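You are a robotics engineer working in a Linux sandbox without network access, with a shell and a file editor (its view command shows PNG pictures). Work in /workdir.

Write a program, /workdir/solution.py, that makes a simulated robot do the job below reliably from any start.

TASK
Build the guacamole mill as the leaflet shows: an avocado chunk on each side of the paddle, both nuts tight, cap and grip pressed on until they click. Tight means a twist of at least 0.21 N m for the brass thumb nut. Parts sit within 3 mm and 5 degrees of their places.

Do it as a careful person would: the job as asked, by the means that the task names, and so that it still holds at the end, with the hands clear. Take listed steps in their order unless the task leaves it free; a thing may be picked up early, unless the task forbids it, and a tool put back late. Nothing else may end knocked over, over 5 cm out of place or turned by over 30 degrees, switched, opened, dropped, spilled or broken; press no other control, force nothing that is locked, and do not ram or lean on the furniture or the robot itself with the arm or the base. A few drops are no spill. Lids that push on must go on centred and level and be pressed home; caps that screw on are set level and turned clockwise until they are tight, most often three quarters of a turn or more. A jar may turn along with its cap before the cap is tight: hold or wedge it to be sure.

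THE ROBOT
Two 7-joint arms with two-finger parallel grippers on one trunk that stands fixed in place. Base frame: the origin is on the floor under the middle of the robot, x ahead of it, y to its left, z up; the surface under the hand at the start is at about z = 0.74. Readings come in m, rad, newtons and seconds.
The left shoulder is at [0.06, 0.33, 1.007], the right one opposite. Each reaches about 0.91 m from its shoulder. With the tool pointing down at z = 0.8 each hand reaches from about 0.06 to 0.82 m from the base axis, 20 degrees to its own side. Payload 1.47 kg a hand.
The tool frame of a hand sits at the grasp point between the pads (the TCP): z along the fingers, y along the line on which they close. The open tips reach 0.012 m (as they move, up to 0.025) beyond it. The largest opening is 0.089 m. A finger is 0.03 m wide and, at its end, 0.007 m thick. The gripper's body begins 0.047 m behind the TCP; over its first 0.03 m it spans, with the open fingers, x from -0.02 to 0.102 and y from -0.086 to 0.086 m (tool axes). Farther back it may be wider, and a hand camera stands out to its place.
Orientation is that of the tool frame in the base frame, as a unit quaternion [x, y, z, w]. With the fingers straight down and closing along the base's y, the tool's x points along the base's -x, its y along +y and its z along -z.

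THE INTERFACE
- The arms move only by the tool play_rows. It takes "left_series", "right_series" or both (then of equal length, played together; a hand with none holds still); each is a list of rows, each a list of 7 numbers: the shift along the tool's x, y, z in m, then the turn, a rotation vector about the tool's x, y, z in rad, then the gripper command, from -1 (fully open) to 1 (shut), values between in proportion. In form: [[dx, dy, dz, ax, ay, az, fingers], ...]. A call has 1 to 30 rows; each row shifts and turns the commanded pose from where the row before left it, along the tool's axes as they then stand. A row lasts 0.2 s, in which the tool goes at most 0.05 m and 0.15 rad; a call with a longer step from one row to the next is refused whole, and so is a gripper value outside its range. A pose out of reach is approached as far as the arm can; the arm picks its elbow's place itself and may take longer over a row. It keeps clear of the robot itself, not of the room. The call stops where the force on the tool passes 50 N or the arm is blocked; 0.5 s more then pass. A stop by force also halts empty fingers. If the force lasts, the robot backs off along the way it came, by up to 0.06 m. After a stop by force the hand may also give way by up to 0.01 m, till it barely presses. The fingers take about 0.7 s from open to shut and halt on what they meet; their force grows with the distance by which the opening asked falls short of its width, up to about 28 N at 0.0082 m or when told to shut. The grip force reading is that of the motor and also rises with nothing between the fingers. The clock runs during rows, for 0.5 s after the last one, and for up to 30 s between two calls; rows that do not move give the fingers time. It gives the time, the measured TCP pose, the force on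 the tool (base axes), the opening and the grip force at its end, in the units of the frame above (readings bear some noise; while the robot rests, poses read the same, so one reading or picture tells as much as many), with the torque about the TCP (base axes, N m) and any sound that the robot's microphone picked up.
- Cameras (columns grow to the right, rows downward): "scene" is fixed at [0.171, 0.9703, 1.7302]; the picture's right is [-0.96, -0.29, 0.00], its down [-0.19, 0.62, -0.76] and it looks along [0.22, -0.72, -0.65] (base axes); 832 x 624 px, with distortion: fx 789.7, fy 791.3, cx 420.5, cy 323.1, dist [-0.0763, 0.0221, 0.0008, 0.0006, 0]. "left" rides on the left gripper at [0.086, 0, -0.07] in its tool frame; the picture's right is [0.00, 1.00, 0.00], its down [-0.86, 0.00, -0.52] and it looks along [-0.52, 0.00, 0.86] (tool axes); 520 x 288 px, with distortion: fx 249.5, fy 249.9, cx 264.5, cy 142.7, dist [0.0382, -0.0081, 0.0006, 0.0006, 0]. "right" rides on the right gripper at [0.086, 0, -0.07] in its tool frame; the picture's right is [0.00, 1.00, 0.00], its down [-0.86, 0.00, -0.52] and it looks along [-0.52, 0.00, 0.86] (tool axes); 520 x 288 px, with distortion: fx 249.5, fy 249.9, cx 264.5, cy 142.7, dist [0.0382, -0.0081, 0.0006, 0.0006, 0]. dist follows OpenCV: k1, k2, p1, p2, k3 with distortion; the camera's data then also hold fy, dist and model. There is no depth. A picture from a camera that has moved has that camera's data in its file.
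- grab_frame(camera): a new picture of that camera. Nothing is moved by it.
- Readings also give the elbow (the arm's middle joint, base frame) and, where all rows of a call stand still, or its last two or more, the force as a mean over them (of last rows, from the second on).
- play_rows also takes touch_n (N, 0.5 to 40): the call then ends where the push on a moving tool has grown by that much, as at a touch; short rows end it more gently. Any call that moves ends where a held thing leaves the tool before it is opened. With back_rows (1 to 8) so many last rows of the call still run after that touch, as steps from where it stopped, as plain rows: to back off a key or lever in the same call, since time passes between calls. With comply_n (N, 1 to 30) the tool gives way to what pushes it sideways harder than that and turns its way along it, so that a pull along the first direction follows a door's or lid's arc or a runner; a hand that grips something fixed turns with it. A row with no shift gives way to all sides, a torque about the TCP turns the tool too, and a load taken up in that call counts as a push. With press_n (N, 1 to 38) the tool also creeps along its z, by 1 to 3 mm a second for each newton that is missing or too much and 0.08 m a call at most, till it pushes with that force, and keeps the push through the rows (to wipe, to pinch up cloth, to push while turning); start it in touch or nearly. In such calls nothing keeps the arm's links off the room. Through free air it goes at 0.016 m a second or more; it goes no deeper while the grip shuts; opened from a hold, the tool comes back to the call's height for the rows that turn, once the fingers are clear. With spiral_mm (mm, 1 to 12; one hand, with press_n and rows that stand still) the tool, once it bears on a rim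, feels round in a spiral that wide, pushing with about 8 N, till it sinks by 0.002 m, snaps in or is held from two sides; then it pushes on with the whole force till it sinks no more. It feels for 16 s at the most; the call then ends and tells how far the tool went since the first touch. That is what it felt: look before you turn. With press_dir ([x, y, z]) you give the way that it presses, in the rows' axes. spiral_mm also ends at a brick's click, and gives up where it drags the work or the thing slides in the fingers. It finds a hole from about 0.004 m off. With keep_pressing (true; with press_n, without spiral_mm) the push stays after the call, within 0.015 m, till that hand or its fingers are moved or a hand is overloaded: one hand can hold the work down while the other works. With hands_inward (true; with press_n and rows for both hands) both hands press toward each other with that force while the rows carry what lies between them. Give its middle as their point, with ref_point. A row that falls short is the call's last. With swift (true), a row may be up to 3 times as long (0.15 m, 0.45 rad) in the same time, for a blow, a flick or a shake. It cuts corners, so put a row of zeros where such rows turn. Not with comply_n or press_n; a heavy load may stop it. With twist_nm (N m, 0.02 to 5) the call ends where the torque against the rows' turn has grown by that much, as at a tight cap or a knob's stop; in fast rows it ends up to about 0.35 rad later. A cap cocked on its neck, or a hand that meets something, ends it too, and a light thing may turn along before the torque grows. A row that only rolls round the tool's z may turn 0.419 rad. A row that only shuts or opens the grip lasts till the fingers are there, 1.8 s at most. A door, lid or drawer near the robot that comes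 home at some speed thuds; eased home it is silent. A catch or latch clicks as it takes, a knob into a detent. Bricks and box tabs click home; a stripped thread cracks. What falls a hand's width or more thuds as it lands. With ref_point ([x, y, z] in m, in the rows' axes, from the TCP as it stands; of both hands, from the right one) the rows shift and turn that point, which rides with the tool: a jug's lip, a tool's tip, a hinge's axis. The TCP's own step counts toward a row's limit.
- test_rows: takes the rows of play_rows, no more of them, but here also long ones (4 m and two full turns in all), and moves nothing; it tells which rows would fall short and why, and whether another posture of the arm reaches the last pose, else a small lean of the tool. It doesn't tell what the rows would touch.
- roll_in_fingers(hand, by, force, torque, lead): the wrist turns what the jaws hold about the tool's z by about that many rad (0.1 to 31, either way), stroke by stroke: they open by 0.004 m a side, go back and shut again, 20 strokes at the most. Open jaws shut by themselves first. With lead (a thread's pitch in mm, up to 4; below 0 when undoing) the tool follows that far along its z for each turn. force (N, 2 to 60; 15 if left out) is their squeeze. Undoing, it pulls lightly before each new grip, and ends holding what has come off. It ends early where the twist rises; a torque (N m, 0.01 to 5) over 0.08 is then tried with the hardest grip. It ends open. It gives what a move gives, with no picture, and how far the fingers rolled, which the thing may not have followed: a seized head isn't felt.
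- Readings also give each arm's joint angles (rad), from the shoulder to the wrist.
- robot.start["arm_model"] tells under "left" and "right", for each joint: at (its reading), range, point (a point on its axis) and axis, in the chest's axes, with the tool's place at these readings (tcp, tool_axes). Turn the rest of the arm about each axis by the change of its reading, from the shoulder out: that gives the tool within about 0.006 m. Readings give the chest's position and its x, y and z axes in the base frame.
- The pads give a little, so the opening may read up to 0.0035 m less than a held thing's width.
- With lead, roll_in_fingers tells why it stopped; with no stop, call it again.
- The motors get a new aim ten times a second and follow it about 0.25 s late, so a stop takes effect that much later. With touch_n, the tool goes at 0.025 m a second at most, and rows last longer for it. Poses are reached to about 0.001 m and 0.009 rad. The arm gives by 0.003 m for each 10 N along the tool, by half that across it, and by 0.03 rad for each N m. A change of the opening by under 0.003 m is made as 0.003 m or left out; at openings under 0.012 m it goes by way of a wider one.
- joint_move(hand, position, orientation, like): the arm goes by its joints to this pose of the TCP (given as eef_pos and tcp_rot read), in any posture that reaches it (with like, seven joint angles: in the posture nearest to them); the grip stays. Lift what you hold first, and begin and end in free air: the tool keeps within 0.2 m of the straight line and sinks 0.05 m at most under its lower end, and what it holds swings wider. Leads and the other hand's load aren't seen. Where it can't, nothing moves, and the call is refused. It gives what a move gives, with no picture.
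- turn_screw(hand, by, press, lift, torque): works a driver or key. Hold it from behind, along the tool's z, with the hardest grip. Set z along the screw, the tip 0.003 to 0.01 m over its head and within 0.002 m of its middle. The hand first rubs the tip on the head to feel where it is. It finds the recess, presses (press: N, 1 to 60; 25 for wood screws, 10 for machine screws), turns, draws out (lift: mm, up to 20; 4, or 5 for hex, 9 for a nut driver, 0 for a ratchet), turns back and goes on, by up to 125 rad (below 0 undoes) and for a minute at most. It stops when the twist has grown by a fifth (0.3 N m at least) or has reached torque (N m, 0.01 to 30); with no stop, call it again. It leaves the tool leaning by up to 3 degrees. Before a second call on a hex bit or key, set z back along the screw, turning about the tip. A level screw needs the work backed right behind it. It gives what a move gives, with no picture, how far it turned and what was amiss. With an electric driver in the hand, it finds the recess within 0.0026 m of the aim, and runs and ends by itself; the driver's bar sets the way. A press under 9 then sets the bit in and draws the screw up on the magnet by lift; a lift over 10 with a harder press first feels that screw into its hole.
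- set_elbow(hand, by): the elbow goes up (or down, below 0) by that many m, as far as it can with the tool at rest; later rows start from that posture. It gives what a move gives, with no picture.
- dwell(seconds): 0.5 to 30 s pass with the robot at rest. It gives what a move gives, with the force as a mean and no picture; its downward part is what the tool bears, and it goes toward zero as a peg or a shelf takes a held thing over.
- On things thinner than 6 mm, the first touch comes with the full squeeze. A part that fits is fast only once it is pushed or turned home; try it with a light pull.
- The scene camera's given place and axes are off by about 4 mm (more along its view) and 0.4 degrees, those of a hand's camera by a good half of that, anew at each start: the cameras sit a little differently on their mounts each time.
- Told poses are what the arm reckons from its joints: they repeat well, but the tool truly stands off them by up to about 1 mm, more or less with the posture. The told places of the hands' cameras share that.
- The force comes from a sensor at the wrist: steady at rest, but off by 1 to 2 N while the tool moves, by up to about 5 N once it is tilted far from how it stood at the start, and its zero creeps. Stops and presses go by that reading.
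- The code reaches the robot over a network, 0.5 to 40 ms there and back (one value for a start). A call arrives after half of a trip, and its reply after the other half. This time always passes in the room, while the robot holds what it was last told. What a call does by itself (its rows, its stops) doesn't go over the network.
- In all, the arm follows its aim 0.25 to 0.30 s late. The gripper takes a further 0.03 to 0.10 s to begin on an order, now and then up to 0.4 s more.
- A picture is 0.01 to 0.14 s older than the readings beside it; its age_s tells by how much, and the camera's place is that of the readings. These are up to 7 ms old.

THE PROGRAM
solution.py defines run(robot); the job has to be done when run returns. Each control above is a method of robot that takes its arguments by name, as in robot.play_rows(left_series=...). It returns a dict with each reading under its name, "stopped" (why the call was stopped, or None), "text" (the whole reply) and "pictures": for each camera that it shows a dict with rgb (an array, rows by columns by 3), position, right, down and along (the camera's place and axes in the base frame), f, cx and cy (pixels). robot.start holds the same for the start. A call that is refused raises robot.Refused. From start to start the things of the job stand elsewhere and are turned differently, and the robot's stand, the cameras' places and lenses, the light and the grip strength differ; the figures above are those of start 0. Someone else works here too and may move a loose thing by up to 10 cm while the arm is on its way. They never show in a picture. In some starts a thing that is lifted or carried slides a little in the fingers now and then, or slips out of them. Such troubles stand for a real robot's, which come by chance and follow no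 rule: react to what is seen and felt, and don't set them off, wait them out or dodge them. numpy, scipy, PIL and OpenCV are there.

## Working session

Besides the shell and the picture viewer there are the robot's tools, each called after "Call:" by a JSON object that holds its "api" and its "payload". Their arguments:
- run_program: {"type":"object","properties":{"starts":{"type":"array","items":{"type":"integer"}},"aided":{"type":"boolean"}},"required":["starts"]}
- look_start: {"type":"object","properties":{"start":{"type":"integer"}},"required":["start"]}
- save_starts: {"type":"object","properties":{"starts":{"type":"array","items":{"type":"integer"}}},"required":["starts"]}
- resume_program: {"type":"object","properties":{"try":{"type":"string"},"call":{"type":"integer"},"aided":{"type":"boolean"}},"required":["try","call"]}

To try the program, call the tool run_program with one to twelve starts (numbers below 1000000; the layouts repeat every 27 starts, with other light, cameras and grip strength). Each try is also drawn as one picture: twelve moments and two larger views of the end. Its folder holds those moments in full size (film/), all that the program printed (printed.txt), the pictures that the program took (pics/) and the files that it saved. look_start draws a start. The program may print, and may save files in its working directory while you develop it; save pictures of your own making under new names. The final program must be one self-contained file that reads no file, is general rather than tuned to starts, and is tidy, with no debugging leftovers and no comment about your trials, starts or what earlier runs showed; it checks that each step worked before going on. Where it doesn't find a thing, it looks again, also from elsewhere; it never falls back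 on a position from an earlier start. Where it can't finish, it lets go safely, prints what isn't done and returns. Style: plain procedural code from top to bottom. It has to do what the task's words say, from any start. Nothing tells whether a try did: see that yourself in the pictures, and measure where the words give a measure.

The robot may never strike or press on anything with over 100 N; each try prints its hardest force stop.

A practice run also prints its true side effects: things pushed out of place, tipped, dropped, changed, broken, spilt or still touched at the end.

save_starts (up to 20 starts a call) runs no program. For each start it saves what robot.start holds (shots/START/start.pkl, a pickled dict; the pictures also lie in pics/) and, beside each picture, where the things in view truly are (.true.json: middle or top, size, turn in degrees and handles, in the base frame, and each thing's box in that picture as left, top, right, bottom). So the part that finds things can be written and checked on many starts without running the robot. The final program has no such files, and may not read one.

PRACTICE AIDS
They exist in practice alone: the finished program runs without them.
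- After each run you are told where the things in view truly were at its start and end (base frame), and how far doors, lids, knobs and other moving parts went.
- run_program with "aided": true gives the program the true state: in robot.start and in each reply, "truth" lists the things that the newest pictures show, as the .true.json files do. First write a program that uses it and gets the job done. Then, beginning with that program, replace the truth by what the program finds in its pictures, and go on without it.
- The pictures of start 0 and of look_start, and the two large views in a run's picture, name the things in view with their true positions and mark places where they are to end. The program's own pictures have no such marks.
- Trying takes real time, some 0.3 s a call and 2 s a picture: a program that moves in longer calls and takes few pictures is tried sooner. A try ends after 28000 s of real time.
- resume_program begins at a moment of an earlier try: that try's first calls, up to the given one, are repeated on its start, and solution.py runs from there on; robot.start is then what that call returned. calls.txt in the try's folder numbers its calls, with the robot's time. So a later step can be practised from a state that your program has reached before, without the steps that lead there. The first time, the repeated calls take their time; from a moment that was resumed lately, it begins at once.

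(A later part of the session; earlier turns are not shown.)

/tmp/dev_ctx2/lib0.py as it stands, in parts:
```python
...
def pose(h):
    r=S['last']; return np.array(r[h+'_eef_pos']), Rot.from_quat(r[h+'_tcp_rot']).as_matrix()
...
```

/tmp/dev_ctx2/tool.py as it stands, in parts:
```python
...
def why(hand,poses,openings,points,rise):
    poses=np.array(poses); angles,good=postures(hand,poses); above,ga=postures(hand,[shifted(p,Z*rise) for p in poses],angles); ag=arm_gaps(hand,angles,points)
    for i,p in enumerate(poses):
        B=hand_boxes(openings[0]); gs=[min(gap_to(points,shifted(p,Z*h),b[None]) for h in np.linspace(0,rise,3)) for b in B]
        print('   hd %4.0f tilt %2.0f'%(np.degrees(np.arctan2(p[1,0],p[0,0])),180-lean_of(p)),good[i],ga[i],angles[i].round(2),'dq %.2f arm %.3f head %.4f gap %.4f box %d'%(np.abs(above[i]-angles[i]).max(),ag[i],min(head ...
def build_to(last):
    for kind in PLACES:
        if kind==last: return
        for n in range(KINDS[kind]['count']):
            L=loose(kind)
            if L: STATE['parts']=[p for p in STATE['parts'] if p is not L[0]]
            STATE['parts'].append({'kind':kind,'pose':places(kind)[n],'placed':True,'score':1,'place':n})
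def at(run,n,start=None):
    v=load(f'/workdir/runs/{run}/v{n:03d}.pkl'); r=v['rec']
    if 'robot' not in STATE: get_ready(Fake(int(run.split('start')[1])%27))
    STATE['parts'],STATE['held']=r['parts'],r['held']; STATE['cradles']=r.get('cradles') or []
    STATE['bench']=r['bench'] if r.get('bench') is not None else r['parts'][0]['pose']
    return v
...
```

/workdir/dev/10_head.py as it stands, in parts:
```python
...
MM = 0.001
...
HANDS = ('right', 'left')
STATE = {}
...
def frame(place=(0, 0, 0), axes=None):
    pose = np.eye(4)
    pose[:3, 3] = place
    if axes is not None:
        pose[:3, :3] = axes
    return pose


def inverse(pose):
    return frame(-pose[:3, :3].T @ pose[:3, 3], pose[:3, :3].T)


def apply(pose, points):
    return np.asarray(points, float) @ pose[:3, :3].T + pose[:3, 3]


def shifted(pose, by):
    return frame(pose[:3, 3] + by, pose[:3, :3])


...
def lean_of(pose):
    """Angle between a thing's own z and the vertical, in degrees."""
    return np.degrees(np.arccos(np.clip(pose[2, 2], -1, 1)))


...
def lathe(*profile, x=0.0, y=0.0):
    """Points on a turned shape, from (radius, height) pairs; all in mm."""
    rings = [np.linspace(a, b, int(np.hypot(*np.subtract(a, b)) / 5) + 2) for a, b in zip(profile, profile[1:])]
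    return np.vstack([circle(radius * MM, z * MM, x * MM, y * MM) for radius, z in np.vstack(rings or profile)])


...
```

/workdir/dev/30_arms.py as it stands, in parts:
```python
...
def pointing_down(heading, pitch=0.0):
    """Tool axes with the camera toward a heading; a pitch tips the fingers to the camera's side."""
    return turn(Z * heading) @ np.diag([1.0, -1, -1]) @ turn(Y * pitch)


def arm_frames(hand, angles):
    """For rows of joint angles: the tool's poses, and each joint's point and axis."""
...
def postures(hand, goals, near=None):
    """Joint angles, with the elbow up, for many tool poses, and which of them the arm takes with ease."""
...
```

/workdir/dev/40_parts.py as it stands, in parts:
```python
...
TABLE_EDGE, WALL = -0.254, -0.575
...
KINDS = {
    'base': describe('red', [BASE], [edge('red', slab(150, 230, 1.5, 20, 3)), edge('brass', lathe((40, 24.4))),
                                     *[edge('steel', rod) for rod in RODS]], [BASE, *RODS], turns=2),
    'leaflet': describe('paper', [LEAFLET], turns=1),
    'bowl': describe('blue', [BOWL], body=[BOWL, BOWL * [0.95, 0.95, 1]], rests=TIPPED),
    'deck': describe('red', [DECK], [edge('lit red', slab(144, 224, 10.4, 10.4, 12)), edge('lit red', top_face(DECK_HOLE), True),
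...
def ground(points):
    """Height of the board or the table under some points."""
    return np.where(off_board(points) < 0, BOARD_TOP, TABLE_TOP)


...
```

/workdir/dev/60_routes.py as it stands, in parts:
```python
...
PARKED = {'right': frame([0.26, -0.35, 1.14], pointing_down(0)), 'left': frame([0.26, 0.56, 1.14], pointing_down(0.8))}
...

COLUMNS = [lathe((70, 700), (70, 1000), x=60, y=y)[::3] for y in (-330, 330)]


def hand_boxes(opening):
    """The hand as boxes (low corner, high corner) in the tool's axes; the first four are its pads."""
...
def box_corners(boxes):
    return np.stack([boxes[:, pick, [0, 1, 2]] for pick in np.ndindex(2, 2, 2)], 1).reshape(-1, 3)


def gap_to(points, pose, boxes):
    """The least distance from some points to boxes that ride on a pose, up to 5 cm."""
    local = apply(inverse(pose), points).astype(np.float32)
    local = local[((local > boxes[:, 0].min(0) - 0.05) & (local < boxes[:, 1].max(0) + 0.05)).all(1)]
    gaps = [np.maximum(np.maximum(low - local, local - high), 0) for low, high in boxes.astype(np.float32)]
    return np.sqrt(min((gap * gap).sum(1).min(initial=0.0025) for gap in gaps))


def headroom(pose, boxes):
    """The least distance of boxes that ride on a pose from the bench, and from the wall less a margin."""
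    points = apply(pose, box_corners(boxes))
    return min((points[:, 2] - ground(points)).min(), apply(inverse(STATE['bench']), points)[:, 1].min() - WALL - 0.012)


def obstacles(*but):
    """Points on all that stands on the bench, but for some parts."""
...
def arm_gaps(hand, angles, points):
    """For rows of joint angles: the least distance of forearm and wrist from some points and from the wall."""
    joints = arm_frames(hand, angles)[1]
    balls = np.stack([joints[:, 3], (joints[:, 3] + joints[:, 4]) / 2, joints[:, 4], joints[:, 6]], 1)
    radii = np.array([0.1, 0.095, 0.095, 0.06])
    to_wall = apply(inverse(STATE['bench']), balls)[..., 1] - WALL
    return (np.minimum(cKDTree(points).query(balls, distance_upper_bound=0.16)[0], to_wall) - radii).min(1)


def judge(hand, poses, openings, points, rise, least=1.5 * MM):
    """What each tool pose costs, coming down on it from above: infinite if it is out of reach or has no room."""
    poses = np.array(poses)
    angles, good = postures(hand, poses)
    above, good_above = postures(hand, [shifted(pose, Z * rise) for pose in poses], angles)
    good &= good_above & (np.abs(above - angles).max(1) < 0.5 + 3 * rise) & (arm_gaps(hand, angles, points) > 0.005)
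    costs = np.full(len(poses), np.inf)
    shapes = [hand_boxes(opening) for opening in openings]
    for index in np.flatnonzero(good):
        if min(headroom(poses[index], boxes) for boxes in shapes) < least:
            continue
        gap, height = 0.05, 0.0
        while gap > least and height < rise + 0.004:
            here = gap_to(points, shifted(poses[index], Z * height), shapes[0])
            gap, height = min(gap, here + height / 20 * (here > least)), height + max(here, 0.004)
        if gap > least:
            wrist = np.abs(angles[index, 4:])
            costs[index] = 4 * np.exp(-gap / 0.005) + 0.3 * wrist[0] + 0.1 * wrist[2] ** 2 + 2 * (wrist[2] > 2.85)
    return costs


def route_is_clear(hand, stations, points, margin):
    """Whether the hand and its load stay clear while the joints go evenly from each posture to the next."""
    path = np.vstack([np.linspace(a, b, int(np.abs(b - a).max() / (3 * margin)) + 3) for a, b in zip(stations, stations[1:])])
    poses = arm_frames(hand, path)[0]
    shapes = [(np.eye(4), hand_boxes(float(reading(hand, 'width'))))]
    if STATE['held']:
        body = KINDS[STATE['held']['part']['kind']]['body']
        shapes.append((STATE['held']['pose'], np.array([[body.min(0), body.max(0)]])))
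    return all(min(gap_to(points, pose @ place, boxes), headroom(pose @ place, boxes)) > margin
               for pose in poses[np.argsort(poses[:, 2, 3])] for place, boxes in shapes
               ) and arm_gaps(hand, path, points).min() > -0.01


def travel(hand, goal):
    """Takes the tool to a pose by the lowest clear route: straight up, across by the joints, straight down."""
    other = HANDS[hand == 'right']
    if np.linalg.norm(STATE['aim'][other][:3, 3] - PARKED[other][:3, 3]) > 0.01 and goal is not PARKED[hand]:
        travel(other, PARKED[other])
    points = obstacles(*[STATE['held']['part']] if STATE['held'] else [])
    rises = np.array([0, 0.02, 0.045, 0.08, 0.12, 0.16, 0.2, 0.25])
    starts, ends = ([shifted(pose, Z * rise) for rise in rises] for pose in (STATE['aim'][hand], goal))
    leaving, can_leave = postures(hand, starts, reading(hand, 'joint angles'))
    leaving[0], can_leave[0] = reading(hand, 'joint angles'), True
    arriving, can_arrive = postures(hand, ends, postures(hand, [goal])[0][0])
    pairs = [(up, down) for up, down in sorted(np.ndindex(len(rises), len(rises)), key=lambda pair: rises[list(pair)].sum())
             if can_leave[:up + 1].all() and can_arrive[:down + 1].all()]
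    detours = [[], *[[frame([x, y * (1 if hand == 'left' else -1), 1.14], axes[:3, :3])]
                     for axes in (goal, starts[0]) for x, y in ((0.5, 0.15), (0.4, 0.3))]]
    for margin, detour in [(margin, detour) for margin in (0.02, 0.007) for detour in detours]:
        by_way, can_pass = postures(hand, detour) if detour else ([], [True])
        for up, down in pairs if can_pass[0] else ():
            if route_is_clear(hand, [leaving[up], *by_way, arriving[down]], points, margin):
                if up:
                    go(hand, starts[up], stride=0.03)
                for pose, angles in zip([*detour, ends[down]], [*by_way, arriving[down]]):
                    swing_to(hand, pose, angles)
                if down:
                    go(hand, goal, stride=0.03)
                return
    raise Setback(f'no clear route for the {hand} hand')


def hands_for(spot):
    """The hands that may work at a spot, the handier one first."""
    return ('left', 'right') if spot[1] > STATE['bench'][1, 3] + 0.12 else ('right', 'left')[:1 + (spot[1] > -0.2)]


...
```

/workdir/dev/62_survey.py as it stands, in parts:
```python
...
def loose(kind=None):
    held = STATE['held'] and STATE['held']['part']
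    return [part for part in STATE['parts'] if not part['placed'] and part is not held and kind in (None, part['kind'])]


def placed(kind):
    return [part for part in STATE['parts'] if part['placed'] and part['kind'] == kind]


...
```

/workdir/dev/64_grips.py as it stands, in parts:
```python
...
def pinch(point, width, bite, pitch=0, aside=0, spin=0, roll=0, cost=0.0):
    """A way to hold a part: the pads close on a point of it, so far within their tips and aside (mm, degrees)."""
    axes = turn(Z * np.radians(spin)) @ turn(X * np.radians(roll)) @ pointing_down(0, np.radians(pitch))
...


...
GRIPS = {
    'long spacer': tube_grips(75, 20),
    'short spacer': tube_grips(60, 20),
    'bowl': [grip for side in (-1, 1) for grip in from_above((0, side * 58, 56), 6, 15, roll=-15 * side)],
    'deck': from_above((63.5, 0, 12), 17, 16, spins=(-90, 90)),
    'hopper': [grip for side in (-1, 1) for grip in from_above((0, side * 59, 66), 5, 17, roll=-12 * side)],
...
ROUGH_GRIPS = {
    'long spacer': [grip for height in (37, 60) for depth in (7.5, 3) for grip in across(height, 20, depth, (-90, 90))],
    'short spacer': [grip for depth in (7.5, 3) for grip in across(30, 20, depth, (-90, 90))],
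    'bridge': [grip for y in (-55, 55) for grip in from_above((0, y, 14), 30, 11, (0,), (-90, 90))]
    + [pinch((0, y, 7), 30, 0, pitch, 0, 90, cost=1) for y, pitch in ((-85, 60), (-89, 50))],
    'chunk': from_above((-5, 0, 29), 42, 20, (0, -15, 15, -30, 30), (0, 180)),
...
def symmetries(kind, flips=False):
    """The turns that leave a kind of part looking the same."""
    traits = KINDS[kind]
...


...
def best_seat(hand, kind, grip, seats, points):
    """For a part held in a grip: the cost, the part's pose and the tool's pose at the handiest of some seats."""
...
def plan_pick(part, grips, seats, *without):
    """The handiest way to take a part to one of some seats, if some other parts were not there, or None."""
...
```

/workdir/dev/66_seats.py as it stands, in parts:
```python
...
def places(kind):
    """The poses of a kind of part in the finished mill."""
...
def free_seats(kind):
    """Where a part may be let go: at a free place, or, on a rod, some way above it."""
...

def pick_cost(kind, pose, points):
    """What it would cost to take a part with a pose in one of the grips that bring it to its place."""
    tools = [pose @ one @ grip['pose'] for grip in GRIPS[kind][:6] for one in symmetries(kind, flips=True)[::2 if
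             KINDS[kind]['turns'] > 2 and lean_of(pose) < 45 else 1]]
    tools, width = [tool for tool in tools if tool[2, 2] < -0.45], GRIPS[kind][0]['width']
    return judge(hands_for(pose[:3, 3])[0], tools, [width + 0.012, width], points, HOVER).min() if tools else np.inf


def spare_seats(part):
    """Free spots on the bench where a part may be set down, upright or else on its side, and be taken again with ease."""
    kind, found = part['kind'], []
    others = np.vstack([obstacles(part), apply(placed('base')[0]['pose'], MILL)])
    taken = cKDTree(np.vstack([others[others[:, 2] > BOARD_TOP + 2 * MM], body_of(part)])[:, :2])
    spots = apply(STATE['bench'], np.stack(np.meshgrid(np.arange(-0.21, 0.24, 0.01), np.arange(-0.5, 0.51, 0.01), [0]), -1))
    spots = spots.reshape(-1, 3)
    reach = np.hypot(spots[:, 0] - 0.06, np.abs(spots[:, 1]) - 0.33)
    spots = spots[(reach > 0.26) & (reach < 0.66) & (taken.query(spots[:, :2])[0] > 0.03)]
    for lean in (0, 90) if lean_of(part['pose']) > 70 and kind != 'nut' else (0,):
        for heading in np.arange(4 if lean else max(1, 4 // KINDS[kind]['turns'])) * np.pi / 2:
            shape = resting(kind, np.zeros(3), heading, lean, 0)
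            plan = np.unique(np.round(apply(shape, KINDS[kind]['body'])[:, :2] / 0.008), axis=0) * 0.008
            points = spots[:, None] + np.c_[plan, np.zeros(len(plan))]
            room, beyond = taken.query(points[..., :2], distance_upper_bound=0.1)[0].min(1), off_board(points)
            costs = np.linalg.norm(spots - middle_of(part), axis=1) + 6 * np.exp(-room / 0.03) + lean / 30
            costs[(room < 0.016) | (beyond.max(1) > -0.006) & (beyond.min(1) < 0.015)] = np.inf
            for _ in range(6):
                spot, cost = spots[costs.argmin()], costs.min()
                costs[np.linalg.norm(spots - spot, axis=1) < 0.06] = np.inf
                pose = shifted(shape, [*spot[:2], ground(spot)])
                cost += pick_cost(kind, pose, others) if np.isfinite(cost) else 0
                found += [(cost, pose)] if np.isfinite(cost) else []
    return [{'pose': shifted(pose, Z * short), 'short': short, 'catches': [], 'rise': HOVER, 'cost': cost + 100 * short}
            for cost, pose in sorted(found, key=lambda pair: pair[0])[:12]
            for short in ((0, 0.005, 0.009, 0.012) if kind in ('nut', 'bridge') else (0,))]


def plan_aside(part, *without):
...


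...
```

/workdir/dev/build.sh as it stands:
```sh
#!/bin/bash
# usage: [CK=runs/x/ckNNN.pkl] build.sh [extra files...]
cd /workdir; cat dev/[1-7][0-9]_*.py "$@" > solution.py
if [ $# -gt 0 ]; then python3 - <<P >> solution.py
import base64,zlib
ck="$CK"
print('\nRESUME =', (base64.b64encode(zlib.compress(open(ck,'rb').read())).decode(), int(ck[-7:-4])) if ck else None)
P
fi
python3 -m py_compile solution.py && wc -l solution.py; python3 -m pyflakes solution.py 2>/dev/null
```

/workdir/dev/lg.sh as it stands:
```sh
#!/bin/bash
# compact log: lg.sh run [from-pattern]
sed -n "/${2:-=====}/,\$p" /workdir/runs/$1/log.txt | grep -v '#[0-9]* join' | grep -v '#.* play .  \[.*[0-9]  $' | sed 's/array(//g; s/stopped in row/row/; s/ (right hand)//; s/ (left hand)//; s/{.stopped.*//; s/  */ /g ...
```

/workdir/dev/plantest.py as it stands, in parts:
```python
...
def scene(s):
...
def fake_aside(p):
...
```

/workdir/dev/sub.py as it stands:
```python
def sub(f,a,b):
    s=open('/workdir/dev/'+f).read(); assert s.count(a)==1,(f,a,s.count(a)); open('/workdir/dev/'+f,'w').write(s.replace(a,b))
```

```bash
cd /workdir && cat > /tmp/a.py <<'E'
exec(open('/workdir/dev/plantest.py').read().split("if __name__")[0])
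scene(1); print(STATE['robot'].start['arm_model']['left']['range'])
for s in (1,2,22,26):
  scene(s); build_to('bridge'); p=loose('bridge')[0]; print('==',s,STATE['bench'][:2,3])
  for g in ROUGH_GRIPS['bridge'][-1:]:
    for hand in HANDS:
      print(hand); why(hand,[p['pose']@o@g['pose'] for o in symmetries('bridge')],[0.042,0.03],obstacles(),0.06)
scene(18); build_to('bridge'); g=GRIPS['bridge']
for hand in HANDS: print(hand); why(hand,[places('bridge')[0]@o@q['pose'] for q in g for o in symmetries('bridge')],[0.038,0.03],obstacles(),0.075)
E
python3 /tmp/a.py
```

```text
[[-3.05433, 3.05433], [-2.02458, 2.05949], [-3.05433, 3.05433], [-0.05236, 3.15905], [-3.05433, 3.05433], [-1.65806, 3.10669], [-3.05433, 3.05433]]
== 1 [ 0.564 -0.042]
right
   hd   89 tilt 50 False False [-0.13  0.72  0.    2.12 -1.91 -0.94  0.37] dq 0.17 arm 0.025 head 0.0045 gap 0.0060 box 1
   hd  -91 tilt 50 False False [ 1.01  1.35  0.    0.54 -0.46  2.01  2.56] dq 0.10 arm 0.066 head 0.0045 gap 0.0060 box 0
left
   hd   89 tilt 50 False False [ 1.08  1.58  0.    0.08 -0.46  2.18  2.51] dq 0.08 arm 0.047 head 0.0045 gap 0.0060 box 1
   hd  -91 tilt 50 False False [ 0.07  0.74  0.    2.06 -1.79 -0.9   0.43] dq 0.18 arm 0.066 head 0.0045 gap 0.0060 box 0
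== 2 [0.515 0.   ]
right
   hd   90 tilt 50 False False [-0.04  0.64  0.    2.33 -1.75 -0.89  0.22] dq 0.22 arm 0.023 head 0.0045 gap 0.0060 box 0
   hd  -90 tilt 50 False False [ 1.1   1.39  0.    0.44 -0.41  2.08  2.62] dq 0.11 arm 0.063 head 0.0045 gap 0.0060 box 0
left
   hd   90 tilt 50 False False [ 1.1   1.39  0.    0.44 -0.41  2.08  2.61] dq 0.11 arm 0.063 head 0.0045 gap 0.0060 box 0
   hd  -90 tilt 50 False False [-0.04  0.64  0.    2.33 -1.75 -0.89  0.22] dq 0.22 arm 0.064 head 0.0045 gap 0.0060 box 0
== 22 [ 0.565 -0.15 ]
right
   hd   90 tilt 50 False False [-0.37  0.79  0.    1.97 -2.18 -1.06  0.42] dq 0.15 arm 0.026 head 0.0045 gap 0.0060 box 0
   hd  -90 tilt 50 True True [ 0.89  0.83  0.    1.48 -0.5   1.58  2.66] dq 0.10 arm 0.066 head 0.0045 gap 0.0060 box 0
left
   hd   90 tilt 50 False False [ 1.13  1.2   0.    0.74 -0.34  1.84  2.7 ] dq 0.08 arm 0.066 head 0.0045 gap 0.0060 box 0
   hd  -90 tilt 50 False False [ 0.32  0.78  0.    1.97 -1.6  -0.81  0.52] dq 0.21 arm 0.066 head 0.0045 gap 0.0060 box 0
== 26 [ 0.615 -0.05 ]
right
   hd   90 tilt 50 False False [-0.12  0.84  0.    1.82 -2.03 -1.01  0.56] dq 0.14 arm 0.030 head 0.0045 gap 0.0060 box 0
   hd  -90 tilt 50 False False [ 0.95  1.53  0.    0.21 -0.53  2.1   2.42] dq 0.09 arm 0.060 head 0.0045 gap 0.0060 box 0
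left
   hd   90 tilt 50 False False [ 1.02  1.22  0.    0.74 -0.43  1.85  2.6 ] dq 0.08 arm 0.055 head 0.0045 gap 0.0060 box 0
   hd  -90 tilt 50 False False [ 0.09  0.84  0.    1.82 -1.87 -0.92  0.61] dq 0.16 arm 0.066 head 0.0045 gap 0.0060 box 0
right
   hd   90 tilt  0 True True [ 0.37  0.61  0.    1.24  0.    1.29 -1.2 ] dq 0.25 arm 0.060 head 0.1720 gap 0.0141 box 0
   hd  -90 tilt  0 True True [0.37 0.61 0.   1.24 0.   1.29 1.94] dq 0.25 arm 0.060 head 0.1720 gap 0.0141 box 0
   hd   90 tilt 15 True False [ 0.47  0.76  0.    0.99 -0.23  1.52 -1.08] dq 0.48 arm 0.065 head 0.1720 gap 0.0141 box 0
   hd  -90 tilt 15 True True [0.28 0.53 0.   1.4  0.28 1.15 1.74] dq 0.20 arm 0.066 head 0.1720 gap 0.0141 box 0
   hd   90 tilt 15 True True [ 0.28  0.53  0.    1.4   0.28  1.15 -1.4 ] dq 0.20 arm 0.066 head 0.1720 gap 0.0141 box 0
   hd  -90 tilt 15 True False [ 0.47  0.76  0.    0.99 -0.23  1.52  2.06] dq 0.48 arm 0.065 head 0.1720 gap 0.0141 box 0
left
   hd   90 tilt  0 False False [ 0.63  0.99  0.    0.63 -0.    1.5   2.2 ] dq 0.10 arm 0.056 head 0.1720 gap 0.0141 box 0
   hd  -90 tilt  0 False False [ 0.63  0.99  0.    0.63 -0.    1.5  -0.95] dq 0.10 arm 0.056 head 0.1720 gap 0.0141 box 0
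   hd   90 tilt 15 False False [0.55 0.98 0.   0.65 0.23 1.37 2.09] dq 0.12 arm 0.065 head 0.1720 gap 0.0141 box 0
   hd  -90 tilt 15 False False [ 0.7   1.05  0.    0.54 -0.19  1.68 -0.88] dq 0.10 arm 0.055 head 0.1720 gap 0.0141 box 0
   hd   90 tilt 15 False False [ 0.7   0.95  0.    0.72 -0.19  1.58  2.27] dq 0.10 arm 0.056 head 0.1720 gap 0.0141 box 0
   hd  -90 tilt 15 False False [ 0.55  0.99  0.    0.65  0.23  1.37 -1.05] dq 0.12 arm 0.065 head 0.1720 gap 0.0141 box 0
```

```bash
cd /workdir && python3 - <<'E'
exec(open('dev/sub.py').read())
sub('64_grips.py',"[pinch((0, y, 7), 30, 0, pitch, 0, 90, cost=1) for y, pitch in ((-85, 60), (-89, 50))]","[pinch((0, y, z), 30, 0, pitch, 0, 90, cost=1) for y, z, pitch in ((-90, 6, 50), (-97, 3, 36), (-100, 2, 30))]")
E
cat > /tmp/a.py <<'E'
exec(open('/workdir/dev/plantest.py').read().split("if __name__")[0])
for s in range(27):
  scene(s); build_to('bridge'); p=loose('bridge')[0]
  t=time.time(); pl=plan_aside(p); a=pl and (pl['hand'],round(pl['cost'],1),pl['opening'],round(180-lean_of(pl['stand']@pl['grip']['pose'])),postures(pl['hand'],[pl['stand']@pl['grip']['pose']])[0].round(1))
  o=fake_aside(p); pl=plan_pick(p,GRIPS['bridge'],free_seats('bridge')); print(s,a,o,pl and (pl['hand'],round(pl['cost'],1)),'%.1f'%(time.time()-t),flush=True)
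E
python3 /tmp/a.py | sed 's/np.float64//g'
```

```text
0 ('right', (4.7), 0.041999999999999996, 30, array([[-0. ,  0.3,  0. ,  2.3,  0.8,  0.8, -2.3]]))  bridge>[-39 360] ('right', (3.7)) 14.2
1 ('right', (4.7), 0.041999999999999996, 30, array([[ 0.3,  0.2,  0. ,  2.5,  1.1,  0.6, -2.2]]))  bridge>[-39 360] ('left', (0.8)) 9.5
2 ('right', (4.8), 0.041999999999999996, 36, array([[ 1.1,  1. ,  0. ,  1.1, -0.3,  1.6,  2.7]]))  bridge>[-39 300] ('left', (0.8)) 11.3
3 ('right', (4.7), 0.041999999999999996, 30, array([[ 0.3,  0.2,  0. ,  2.5,  1. ,  0.6, -2.2]]))  bridge>[-39 360] ('left', (0.8)) 11.1
4 ('right', (4.9), 0.041999999999999996, 36, array([[ 1.1,  0.9,  0. ,  1.3, -0.3,  1.6,  2.8]]))  bridge>[-39 240] ('left', (0.8)) 14.6
5 ('right', (5.0), 0.041999999999999996, 36, array([[ 1.1,  0.7,  0. ,  1.6, -0.3,  1.4,  2.8]]))  bridge>[-39 240] ('left', (0.8)) 14.0
6 ('right', (4.9), 0.041999999999999996, 30, array([[-0. , -0.1,  0. ,  2.8,  0.9,  0.7, -2.4]]))  bridge>[-39 360] ('left', (0.7)) 12.0
7 ('right', (4.7), 0.041999999999999996, 36, array([[ 0.9,  1.1,  0. ,  1. , -0.4,  1.6,  2.5]]))  bridge>[-39 360] ('left', (2.4)) 11.6
8 ('right', (4.7), 0.041999999999999996, 30, array([[ 0.3,  0.2,  0. ,  2.5,  1. ,  0.6, -2.2]]))  bridge>[-39 360] ('left', (0.8)) 11.6
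9 ('right', (4.7), 0.041999999999999996, 30, array([[ 0.2,  0.2,  0. ,  2.5,  1. ,  0.6, -2.2]]))  bridge>[-39 360] ('left', (0.8)) 12.5
10 ('right', (4.7), 0.041999999999999996, 30, array([[ 0.1,  0.3,  0. ,  2.3,  0.9,  0.7, -2.2]]))  bridge>[-39 300] ('left', (2.5)) 14.0
11 ('right', (4.8), 0.041999999999999996, 30, array([[ 1. ,  0.7,  0. ,  1.6, -0.3,  1.3,  2.7]]))  bridge>[-39 360] ('left', (0.8)) 11.2
12 ('right', (4.8), 0.041999999999999996, 30, array([[ 0.1,  0.2,  0. ,  2.5,  0.9,  0.7, -2.3]]))  bridge>[-39 330] ('left', (2.5)) 11.7
13 ('right', (4.8), 0.041999999999999996, 36, array([[ 1.1,  1. ,  0. ,  1.1, -0.3,  1.6,  2.7]]))  bridge>[-39 300] ('left', (0.8)) 12.3
14 ('right', (4.9), 0.041999999999999996, 36, array([[ 1. ,  0.7,  0. ,  1.7, -0.4,  1.4,  2.7]]))  bridge>[-39 360] ('left', (0.8)) 13.0
15 ('right', (4.9), 0.041999999999999996, 30, array([[ 1.1,  1. ,  0. ,  1.1, -0.2,  1.6,  2.8]]))  bridge>[-39 240] ('left', (0.8)) 13.7
16 ('right', (4.7), 0.041999999999999996, 30, array([[ 0.3,  0.2,  0. ,  2.5,  1. ,  0.6, -2.2]]))  bridge>[-39 360] ('left', (0.8)) 12.0
17 ('right', (4.7), 0.041999999999999996, 36, array([[ 0.9,  1.1,  0. ,  1. , -0.4,  1.6,  2.5]]))  bridge>[-39 360] ('left', (2.4)) 12.1
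18 ('right', (4.6), 0.041999999999999996, 30, array([[ 0.1,  0.4,  0. ,  2.2,  0.8,  0.7, -2.2]]))  bridge>[-39 300] None 14.1
19 ('right', (4.7), 0.041999999999999996, 30, array([[ 0.9,  0.7,  0. ,  1.6, -0.3,  1.3,  2.6]]))  bridge>[-39 360] ('left', (2.4)) 12.5
20 ('right', (4.9), 0.041999999999999996, 36, array([[ 1. ,  0.7,  0. ,  1.7, -0.4,  1.4,  2.7]]))  bridge>[-39 360] ('left', (0.8)) 13.0
21 ('right', (4.8), 0.041999999999999996, 36, array([[ 1.1,  1. ,  0. ,  1.1, -0.3,  1.6,  2.7]]))  bridge>[-39 300] ('left', (0.8)) 12.3
22 ('right', (4.9), 0.041999999999999996, 36, array([[ 0.8,  0.7,  0. ,  1.7, -0.4,  1.3,  2.6]]))  bridge>[-39 360] ('right', (1.9)) 13.7
23 ('right', (4.8), 0.041999999999999996, 30, array([[-0. ,  0.2,  0. ,  2.5,  0.9,  0.7, -2.3]]))  bridge>[-39 360] ('left', (2.5)) 13.3
24 ('right', (4.8), 0.041999999999999996, 30, array([[ 1. ,  0.7,  0. ,  1.6, -0.3,  1.3,  2.7]]))  bridge>[-39 360] ('left', (0.8)) 13.8
25 ('right', (4.7), 0.041999999999999996, 36, array([[ 0.9,  1.1,  0. ,  1. , -0.4,  1.6,  2.5]]))  bridge>[-39 360] ('left', (2.4)) 13.9
26 ('right', (4.7), 0.041999999999999996, 36, array([[ 0.9,  1.1,  0. ,  1. , -0.4,  1.6,  2.5]]))  bridge>[-39 360] ('left', (2.4)) 13.3
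```

```bash
cd /workdir && python3 - <<'E'
exec(open('dev/sub.py').read())
sub('66_seats.py','''def pick_cost(kind, pose, points):
    """What it would cost to take a part with a pose in one of the grips that bring it to its place."""''','''def serving_hands():
    """The hands that reach over the middle of the mill."""
    over = frame(apply(placed('base')[0]['pose'], Z * 0.26), pointing_down(0))
    return [hand for hand in HANDS if postures(hand, [over])[1][0]] or HANDS


def pick_cost(hand, kind, pose, points):
    """What it would cost to take a part with a pose in one of the grips that bring it to its place."""''')
sub('66_seats.py',"judge(hands_for(pose[:3, 3])[0], tools,","judge(hand, tools,")
sub('66_seats.py',"""    reach = np.hypot(spots[:, 0] - 0.06, np.abs(spots[:, 1]) - 0.33)
""","""    hands = serving_hands()
    reach = np.min([np.linalg.norm(spots[:, :2] - SHOULDERS[hand], axis=1) for hand in hands], 0)
""")
sub('66_seats.py',"""                cost += pick_cost(kind, pose, others) if np.isfinite(cost) else 0
""","""                hand = min(hands, key=lambda hand: np.linalg.norm(spot[:2] - SHOULDERS[hand]))
                cost += pick_cost(hand, kind, pose, others) if np.isfinite(cost) else 0
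""")
sub('60_routes.py',"""
COLUMNS = [lathe((70, 700), (70, 1000), x=60, y=y)[::3] for y in (-330, 330)]""","""SHOULDERS = {'right': (0.06, -0.33), 'left': (0.06, 0.33)}
COLUMNS = [lathe((70, 700), (70, 1000), x=x / MM, y=y / MM)[::3] for x, y in SHOULDERS.values()]""")
E
CK=runs/014_start6/ck364.pkl dev/build.sh dev/dbg.py dev/e5.py
```

```text
1538 solution.py
```

Call:
{"api": "resume_program", "payload": {"try": "014_start6", "call": 364, "aided": true}}

```text
start 6: the program ran to its end; ended at 584 s after 17 calls; force stops 0; side effects: mill bridge is still touched; picture: runs/015_start6/film.png
truly, at the start (base frame, m): mill base middle [0.459, -0.153, 0.852], turned -91.0 degrees; little blue bowl middle [0.481, -0.373, 0.78], turned -91.0 degrees; long spacer middle [0.578, -0.222, 0.777], turned -138.0 degrees; short spacer middle [0.38, -0.57, 0.782], turned 115.0 degrees; long spacer middle [0.511, -0.498, 0.789], turned 63.0 degrees; short spacer middle [0.323, -0.511, 0.782], turned -170.0 degrees; hopper deck middle [0.482, 0.137, 0.767], turned -91.0 degrees; steel hopper middle [0.305, 0.263, 0.785], turned 130.0 degrees; sieve disc middle [0.256, 0.058, 0.761], turned 97.0 degrees; mashing paddle middle [0.37, -0.497, 0.816], turned -91.0 degrees; peeled avocado chunk middle [0.363, -0.352, 0.766], turned -91.0 degrees; peeled avocado chunk middle [0.293, -0.351, 0.766], turned -91.0 degrees; bearing bridge middle [0.339, -0.151, 0.768], turned -91.0 degrees; black crank middle [0.275, -0.082, 0.777], turned -91.0 degrees; brass thumb nut middle [0.325, -0.44, 0.759], turned -111.0 degrees; brass thumb nut middle [0.444, -0.582, 0.759], turned -123.0 degrees
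truly, at the end (base frame, m): mill base middle [0.459, -0.153, 0.852], turned -91.0 degrees; little blue bowl middle [0.458, -0.152, 0.802], turned 12.0 degrees; short spacer middle [0.46, -0.06, 0.891], turned 170.0 degrees; long spacer middle [0.46, -0.061, 0.811], turned 106.0 degrees; short spacer middle [0.458, -0.245, 0.891], turned -103.0 degrees; hopper deck middle [0.459, -0.153, 0.855], turned -91.0 degrees; steel hopper middle [0.458, -0.153, 0.876], turned 114.0 degrees; sieve disc middle [0.458, -0.152, 0.856], turned 111.0 degrees; mashing paddle middle [0.458, -0.152, 0.914], turned -91.0 degrees; peeled avocado chunk middle [0.432, -0.155, 0.864], turned 90.0 degrees; peeled avocado chunk middle [0.484, -0.153, 0.864], turned -90.0 degrees; bearing bridge middle [0.339, -0.152, 0.828], turned -91.0 degrees; black crank middle [0.275, -0.082, 0.777], turned -91.0 degrees; brass thumb nut middle [0.325, -0.44, 0.759], turned -111.0 degrees; brass thumb nut middle [0.444, -0.582, 0.759], turned -123.0 degrees; brass shaft cap middle [0.612, -0.437, 0.749], turned 38.0 degrees
setback no clear route for the right hand
```

```bash
cd /workdir && cut -c1-200 runs/015_start6/log.txt; cat runs/015_start6/calls.txt | tail -8 | cut -c1-200
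```

```text
 551.1 ===== bridge checkpoint 364
 552.2 #365 join r  [ 0.3017 -0.1519  0.9534] F [0.3, 0.3, 0.1] T [-0.06, 0.04, -0.01] w 0.0279 0.1  
 552.2 #366 look right
 552.2 close look bridge [(0.9, array([ 0.3388, -0.1517,  0.768 ]), 0)]
 559.2 #367 join r  [ 0.301  -0.1522  0.9534] F [0.3, 0.1, 0.0] T [-0.05, 0.04, -0.01] w 0.0279 0.0  
 559.2 #368 look right
 559.2 close look bridge [(0.9, array([ 0.3383, -0.1516,  0.7679]), 0)]
 566.8 #369 join r  [ 0.3395 -0.0411  0.8631] F [0.6, 0.0, 0.2] T [0.04, 0.09, -0.07] w 0.0279 0.1  
 567.5 #370 play r  [ 0.3395 -0.0411  0.8434] F [0.5, -0.3, 0.2] T [0.06, 0.07, -0.05] w 0.0279 0.0  
 568.7 #371 play r  [ 0.3394 -0.0413  0.8433] F [0.3, -0.3, -0.1] T [0.05, 0.05, -0.04] w 0.0519 0.1  
 568.7 #372 look right
 568.7 hover bridge 0.96 [0.0009 0.0001 0.    ] 0
 570.5 #373 play r  [ 0.3407 -0.0399  0.8292] F [0.5, -0.3, 0.1] T [0.05, 0.07, -0.05] w 0.0519 0.0  
 572.5 #374 play r {'touch_n': 4} [ 0.3402 -0.0403  0.8032] F [0.4, -0.1, 0.2] T [0.05, 0.06, -0.04] w 0.0519 0.0  
 574.4 #375 play r {'touch_n': 4} [ 0.3406 -0.0402  0.7838] F [0.4, 0.0, 0.1] T [0.03, 0.06, -0.05] w 0.0519 0.1  
 575.6 #376 play r  [ 0.3406 -0.0401  0.7839] F [0.6, 0.1, 0.0] T [0.06, 0.07, -0.05] w 0.0299 27.6  
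 575.6 #377 look right
 575.6 in hand 0.77 [-0.0012  0.0002  0.0006] [-0.0224  0.2675 -0.1712]
 577.0 #378 play r  [ 0.3405 -0.0403  0.796 ] F [0.4, -0.1, -0.5] T [0.09, 0.06, -0.06] w 0.0299 27.7  
 578.4 #379 play r  [ 0.34   -0.0409  0.8435] F [0.3, -0.2, -0.5] T [0.09, 0.05, -0.05] w 0.0299 28.0  
 578.4 SETBACK no clear route for the right hand
 578.4 #380 look right
 578.4 #381 look left
374 572.5 s play_rows
375 574.4 s play_rows
376 575.6 s play_rows
377 575.6 s grab_frame
378 577.0 s play_rows
379 578.4 s play_rows
380 584.3 s grab_frame
381 584.3 s grab_frame
```

```bash
cd /workdir && cat > /tmp/a.py <<'E'
exec(open('/workdir/dev/plantest.py').read().split("if __name__")[0])
v=at('015_start6',380); h=STATE['held']; hand='right'
T=v['tool']; STATE['aim'][hand]=T; STATE['aim']['left']=PARKED['left']
q=postures(hand,[T])[0][0]; print(q); STATE['readings']['right_joint angles']=q; STATE['readings']['right_width']=0.03
seats=spare_seats(h['part']); c,seat,tool=best_seat(hand,'bridge',{'pose':inverse(h['pose']),'width':0.03},seats,obstacles(h['part'])); print(c,tool)
goal=shifted(tool,Z*0.06); points=obstacles(h['part'])
rises = np.array([0, 0.02, 0.045, 0.08, 0.12, 0.16, 0.2, 0.25])
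starts, ends = ([shifted(pose, Z * rise) for rise in rises] for pose in (T, goal))
a,b=postures(hand,starts,q); print(a.round(2),b); a2,b2=postures(hand,ends,postures(hand,[goal])[0][0]); print(a2.round(2),b2)
E
python3 /tmp/a.py
```

```text
[ 0.9845  0.3594  0.      1.9689 -0.33    1.3725  2.7258]
2.5995578959652166 [[ 0.0027 -1.      0.0014  0.627 ]
 [-0.8117 -0.003  -0.5841 -0.5451]
 [ 0.5841  0.0004 -0.8117  0.7719]
 [ 0.      0.      0.      1.    ]]
[[ 0.98  0.36  0.    1.97 -0.33  1.37  2.73]
 [ 0.99  0.33  0.    1.95 -0.33  1.42  2.71]
 [ 0.99  0.29  0.    1.93 -0.32  1.48  2.69]
 [ 0.99  0.24  0.    1.88 -0.32  1.56  2.67]
 [ 1.    0.21  0.    1.82 -0.32  1.66  2.64]
 [ 1.    0.18  0.    1.74 -0.32  1.77  2.61]
 [ 1.01  0.17  0.    1.64 -0.33  1.87  2.58]
 [ 1.01  0.18  0.    1.49 -0.34  2.01  2.54]] [ True  True  True  True  True  True  True  True]
[[-0.19  0.57  0.    1.75 -0.84  0.88  1.95]
 [-0.18  0.53  0.    1.75 -0.81  0.91  1.92]
 [-0.18  0.49  0.    1.74 -0.79  0.95  1.87]
 [-0.17  0.44  0.    1.72 -0.75  1.    1.82]
 [-0.17  0.4   0.    1.68 -0.71  1.07  1.75]
 [-0.16  0.36  0.    1.62 -0.68  1.15  1.69]
 [-0.15  0.34  0.    1.54 -0.66  1.23  1.63]
 [-0.14  0.33  0.    1.42 -0.64  1.34  1.56]] [ True  True  True  True  True  True  True  True]
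```

```bash
cd /workdir && python3 - <<'E'
exec(open('dev/sub.py').read())
sub('66_seats.py',"""            costs[(room < 0.016) | (beyond.max(1) > -0.006) & (beyond.min(1) < 0.015)] = np.inf
""","""            to_edges = apply(inverse(STATE['bench']), points)[..., :2].min(1) - [TABLE_EDGE + 0.025, WALL + 0.06]
            costs[(room < 0.016) | (beyond.max(1) > -0.006) & (beyond.min(1) < 0.015) | (to_edges.min(1) < 0)] = np.inf
""")
E
CK=runs/014_start6/ck364.pkl dev/build.sh dev/dbg.py dev/e5.py
```

```text
1539 solution.py
```

Call:
{"api": "resume_program", "payload": {"try": "014_start6", "call": 364, "aided": true}}

```text
start 6: the program ran to its end; ended at 590 s after 17 calls; force stops 0; side effects: mill bridge is still touched; picture: runs/016_start6/film.png
truly, at the start (base frame, m): mill base middle [0.459, -0.153, 0.852], turned -91.0 degrees; little blue bowl middle [0.481, -0.373, 0.78], turned -91.0 degrees; long spacer middle [0.578, -0.222, 0.777], turned -138.0 degrees; short spacer middle [0.38, -0.57, 0.782], turned 115.0 degrees; long spacer middle [0.511, -0.498, 0.789], turned 63.0 degrees; short spacer middle [0.323, -0.511, 0.782], turned -170.0 degrees; hopper deck middle [0.482, 0.137, 0.767], turned -91.0 degrees; steel hopper middle [0.305, 0.263, 0.785], turned 130.0 degrees; sieve disc middle [0.256, 0.058, 0.761], turned 97.0 degrees; mashing paddle middle [0.37, -0.497, 0.816], turned -91.0 degrees; peeled avocado chunk middle [0.363, -0.352, 0.766], turned -91.0 degrees; peeled avocado chunk middle [0.293, -0.351, 0.766], turned -91.0 degrees; bearing bridge middle [0.339, -0.151, 0.768], turned -91.0 degrees; black crank middle [0.275, -0.082, 0.777], turned -91.0 degrees; brass thumb nut middle [0.325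, -0.44, 0.759], turned -111.0 degrees; brass thumb nut middle [0.444, -0.582, 0.759], turned -123.0 degrees
truly, at the end (base frame, m): mill base middle [0.459, -0.153, 0.852], turned -91.0 degrees; little blue bowl middle [0.458, -0.152, 0.802], turned 12.0 degrees; short spacer middle [0.46, -0.06, 0.891], turned 170.0 degrees; long spacer middle [0.46, -0.061, 0.811], turned 106.0 degrees; short spacer middle [0.458, -0.245, 0.891], turned -103.0 degrees; hopper deck middle [0.459, -0.153, 0.855], turned -91.0 degrees; steel hopper middle [0.458, -0.153, 0.876], turned 114.0 degrees; sieve disc middle [0.458, -0.152, 0.856], turned 111.0 degrees; mashing paddle middle [0.458, -0.152, 0.914], turned -91.0 degrees; peeled avocado chunk middle [0.432, -0.155, 0.864], turned 90.0 degrees; peeled avocado chunk middle [0.484, -0.153, 0.864], turned -90.0 degrees; bearing bridge middle [0.339, -0.152, 0.828], turned -91.0 degrees; black crank middle [0.275, -0.082, 0.777], turned -91.0 degrees; brass thumb nut middle [0.325, -0.44, 0.759], turned -111.0 degrees; brass thumb nut middle [0.444, -0.582, 0.759], turned -123.0 degrees; brass shaft cap middle [0.612, -0.437, 0.749], turned 38.0 degrees
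setback no clear route for the right hand
```

```bash
cd /workdir && W=420 dev/lg.sh 016_start6 | tail -60
```

```text
 551.1 ===== bridge checkpoint 364
 552.9 #366 look right
 552.9 close look bridge [(0.87, [ 0.3393, -0.1517, 0.768 ]), 0)]
 561.0 #368 look right
 561.0 close look bridge [(0.89, [ 0.3392, -0.1517, 0.768 ]), 0)]
 571.9 #372 look right
 571.9 hover bridge 0.99 [0.0001 0.0001 0. ] 0
 574.9 #374 play r {'touch_n': 4} [ 0.3403 -0.039 0.8037] F [0.4, -0.1, 0.1] T [0.04, 0.07, -0.05] w 0.0519 0.1 
 576.8 #375 play r {'touch_n': 4} [ 0.3405 -0.0394 0.7837] F [0.2, -0.1, 0.0] T [0.03, 0.05, -0.04] w 0.0519 0.1 
 578.0 #377 look right
 578.0 in hand 0.71 [-0.0007 0.0002 0.0002] [-0.0047 0.0991 -0.2149]
 580.7 SETBACK no clear route for the right hand
 580.7 #380 look right
 580.7 #381 look left
```

```bash
cd /workdir && sed -i 's/015_start6/016_start6/' /tmp/a.py && cat >> /tmp/a.py <<'E'
for up,dn in ((7,7),(6,7),(7,5)):
    path=np.linspace(a[up],a2[dn],12); poses=arm_frames(hand,path)[0]
    body=KINDS['bridge']['body']; B=np.array([[body.min(0),body.max(0)]])
    print(np.array([[gap_to(points,p,hand_boxes(0.03)),gap_to(points,p@h['pose'],B),headroom(p@h['pose'],B),headroom(p,hand_boxes(0.03))] for p in poses]).T.round(3),arm_gaps(hand,path,points).round(3))
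E
python3 /tmp/a.py
```

```text
[ 0.9605  0.2839  0.      2.0547 -0.3034  1.2602  2.7014]
2.499069466751137 [[ 0.8669  0.0038  0.4985  0.5246]
 [ 0.0033 -1.      0.0018 -0.6482]
 [ 0.4985  0.0001 -0.8669  0.7714]
 [ 0.      0.      0.      1.    ]]
[[ 0.96  0.28  0.    2.05 -0.3   1.26  2.7 ]
 [ 0.96  0.25  0.    2.04 -0.3   1.31  2.69]
 [ 0.97  0.21  0.    2.01 -0.29  1.37  2.67]
 [ 0.97  0.17  0.    1.96 -0.29  1.46  2.65]
 [ 0.97  0.13  0.    1.9  -0.28  1.56  2.62]
 [ 0.98  0.11  0.    1.81 -0.28  1.67  2.59]
 [ 0.98  0.1   0.    1.71 -0.28  1.78  2.57]
 [ 0.99  0.11  0.    1.56 -0.29  1.91  2.53]] [ True  True  True  True  True  True  True  True]
[[-0.63  0.33  0.    2.16  0.96  0.37 -1.49]
 [-0.63  0.28  0.    2.16  0.88  0.4  -1.41]
 [-0.65  0.23  0.    2.17  0.79  0.44 -1.33]
 [-0.66  0.16  0.    2.15  0.69  0.5  -1.22]
 [-0.67  0.1   0.    2.12  0.6   0.59 -1.13]
 [-0.69  0.05  0.    2.07  0.53  0.68 -1.05]
 [-0.7   0.01  0.    2.    0.48  0.78 -0.98]
 [-0.71 -0.02  0.    1.89  0.43  0.9  -0.92]] [ True  True  True  True  True  True  True  True]
[[0.05  0.05  0.05  0.05  0.05  0.05  0.05  0.05  0.05  0.05  0.05  0.05 ]
 [0.05  0.05  0.048 0.046 0.05  0.05  0.05  0.05  0.05  0.05  0.05  0.05 ]
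 [0.319 0.28  0.238 0.201 0.186 0.174 0.175 0.19  0.217 0.193 0.128 0.055]
 [0.313 0.298 0.288 0.283 0.28  0.279 0.279 0.277 0.203 0.133 0.068 0.005]] [0.359 0.349 0.339 0.327 0.316 0.305 0.295 0.266 0.204 0.145 0.087 0.02 ]
[[0.05  0.05  0.05  0.03  0.033 0.05  0.05  0.05  0.05  0.05  0.05  0.05 ]
 [0.05  0.05  0.01  0.013 0.038 0.05  0.05  0.05  0.05  0.05  0.05  0.05 ]
 [0.269 0.234 0.197 0.164 0.154 0.146 0.152 0.171 0.202 0.189 0.126 0.055]
 [0.263 0.253 0.247 0.246 0.249 0.252 0.256 0.261 0.202 0.132 0.068 0.005]] [0.357 0.347 0.337 0.326 0.315 0.304 0.294 0.265 0.204 0.145 0.087 0.02 ]
[[0.05  0.05  0.05  0.045 0.029 0.05  0.05  0.05  0.05  0.05  0.05  0.05 ]
 [0.05  0.05  0.028 0.019 0.033 0.033 0.033 0.05  0.05  0.05  0.05  0.05 ]
 [0.319 0.269 0.216 0.169 0.146 0.127 0.122 0.132 0.155 0.182 0.137 0.055]
 [0.313 0.289 0.271 0.258 0.247 0.239 0.23  0.223 0.206 0.134 0.068 0.005]] [0.359 0.351 0.341 0.33  0.319 0.308 0.296 0.272 0.209 0.15  0.088 0.02 ]
```

```bash
cd /workdir && python3 - <<'E'
exec(open('dev/sub.py').read())
sub('60_routes.py','''def headroom(pose, boxes):
    """The least distance of boxes that ride on a pose from the bench, and from the wall less a margin."""
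    points = apply(pose, box_corners(boxes))
    return min((points[:, 2] - ground(points)).min(), apply(inverse(STATE['bench']), points)[:, 1].min() - WALL - 0.012)
''','''def to_wall(points):
    return apply(inverse(STATE['bench']), points)[..., 1] - WALL


def headroom(pose, boxes):
    """The least distance of boxes that ride on a pose from the bench, and from the wall less a margin."""
    points = apply(pose, box_corners(boxes))
    return min((points[:, 2] - ground(points)).min(), to_wall(points).min() - 0.008)
''')
sub('60_routes.py','''    to_wall = apply(inverse(STATE['bench']), balls)[..., 1] - WALL
    return (np.minimum(cKDTree(points).query(balls, distance_upper_bound=0.16)[0], to_wall) - radii).min(1)''','''    return (np.minimum(cKDTree(points).query(balls, distance_upper_bound=0.16)[0], to_wall(balls)) - radii).min(1)''')
sub('60_routes.py',"gap, height = 0.05, 0.0","gap, height = min(0.05, to_wall(apply(poses[index], box_corners(shapes[0]))).min() / 2 - 0.007), 0.0")
sub('60_routes.py',"for margin in (0.02, 0.007) for","for margin in (0.02, 0.007, 0.003) for")
sub('60_routes.py',"/ (3 * margin)) + 3","/ (0.012 + 2 * margin)) + 3")
E
CK=runs/014_start6/ck364.pkl dev/build.sh dev/dbg.py dev/e5.py
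```

```text
1542 solution.py
```

Call:
{"api": "resume_program", "payload": {"try": "014_start6", "call": 364, "aided": true}}

```text
start 6: the program ran to its end; ended at 664 s after 49 calls; force stops 0; side effects: mill bridge is still touched; picture: runs/017_start6/film.png
truly, at the start (base frame, m): mill base middle [0.459, -0.153, 0.852], turned -91.0 degrees; little blue bowl middle [0.481, -0.373, 0.78], turned -91.0 degrees; long spacer middle [0.578, -0.222, 0.777], turned -138.0 degrees; short spacer middle [0.38, -0.57, 0.782], turned 115.0 degrees; long spacer middle [0.511, -0.498, 0.789], turned 63.0 degrees; short spacer middle [0.323, -0.511, 0.782], turned -170.0 degrees; hopper deck middle [0.482, 0.137, 0.767], turned -91.0 degrees; steel hopper middle [0.305, 0.263, 0.785], turned 130.0 degrees; sieve disc middle [0.256, 0.058, 0.761], turned 97.0 degrees; mashing paddle middle [0.37, -0.497, 0.816], turned -91.0 degrees; peeled avocado chunk middle [0.363, -0.352, 0.766], turned -91.0 degrees; peeled avocado chunk middle [0.293, -0.351, 0.766], turned -91.0 degrees; bearing bridge middle [0.339, -0.151, 0.768], turned -91.0 degrees; black crank middle [0.275, -0.082, 0.777], turned -91.0 degrees; brass thumb nut middle [0.325, -0.44, 0.759], turned -111.0 degrees; brass thumb nut middle [0.444, -0.582, 0.759], turned -123.0 degrees
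truly, at the end (base frame, m): mill base middle [0.459, -0.153, 0.852], turned -91.0 degrees; little blue bowl middle [0.458, -0.152, 0.802], turned 12.0 degrees; short spacer middle [0.46, -0.06, 0.891], turned 170.0 degrees; long spacer middle [0.46, -0.061, 0.811], turned 106.0 degrees; short spacer middle [0.458, -0.245, 0.891], turned -103.0 degrees; hopper deck middle [0.46, -0.153, 0.855], turned -91.0 degrees; steel hopper middle [0.458, -0.153, 0.876], turned 115.0 degrees; sieve disc middle [0.458, -0.152, 0.856], turned 111.0 degrees; mashing paddle middle [0.458, -0.153, 0.914], turned -91.0 degrees; peeled avocado chunk middle [0.432, -0.155, 0.864], turned 90.0 degrees; peeled avocado chunk middle [0.485, -0.153, 0.864], turned -90.0 degrees; bearing bridge middle [0.461, -0.154, 0.963], turned 89.0 degrees; black crank middle [0.275, -0.082, 0.777], turned -91.0 degrees; brass thumb nut middle [0.325, -0.44, 0.759], turned -111.0 degrees; brass thumb nut middle [0.444, -0.582, 0.759], turned -123.0 degrees; brass shaft cap middle [0.612, -0.437, 0.749], turned 38.0 degrees
setback the bridge does not go into its place
```

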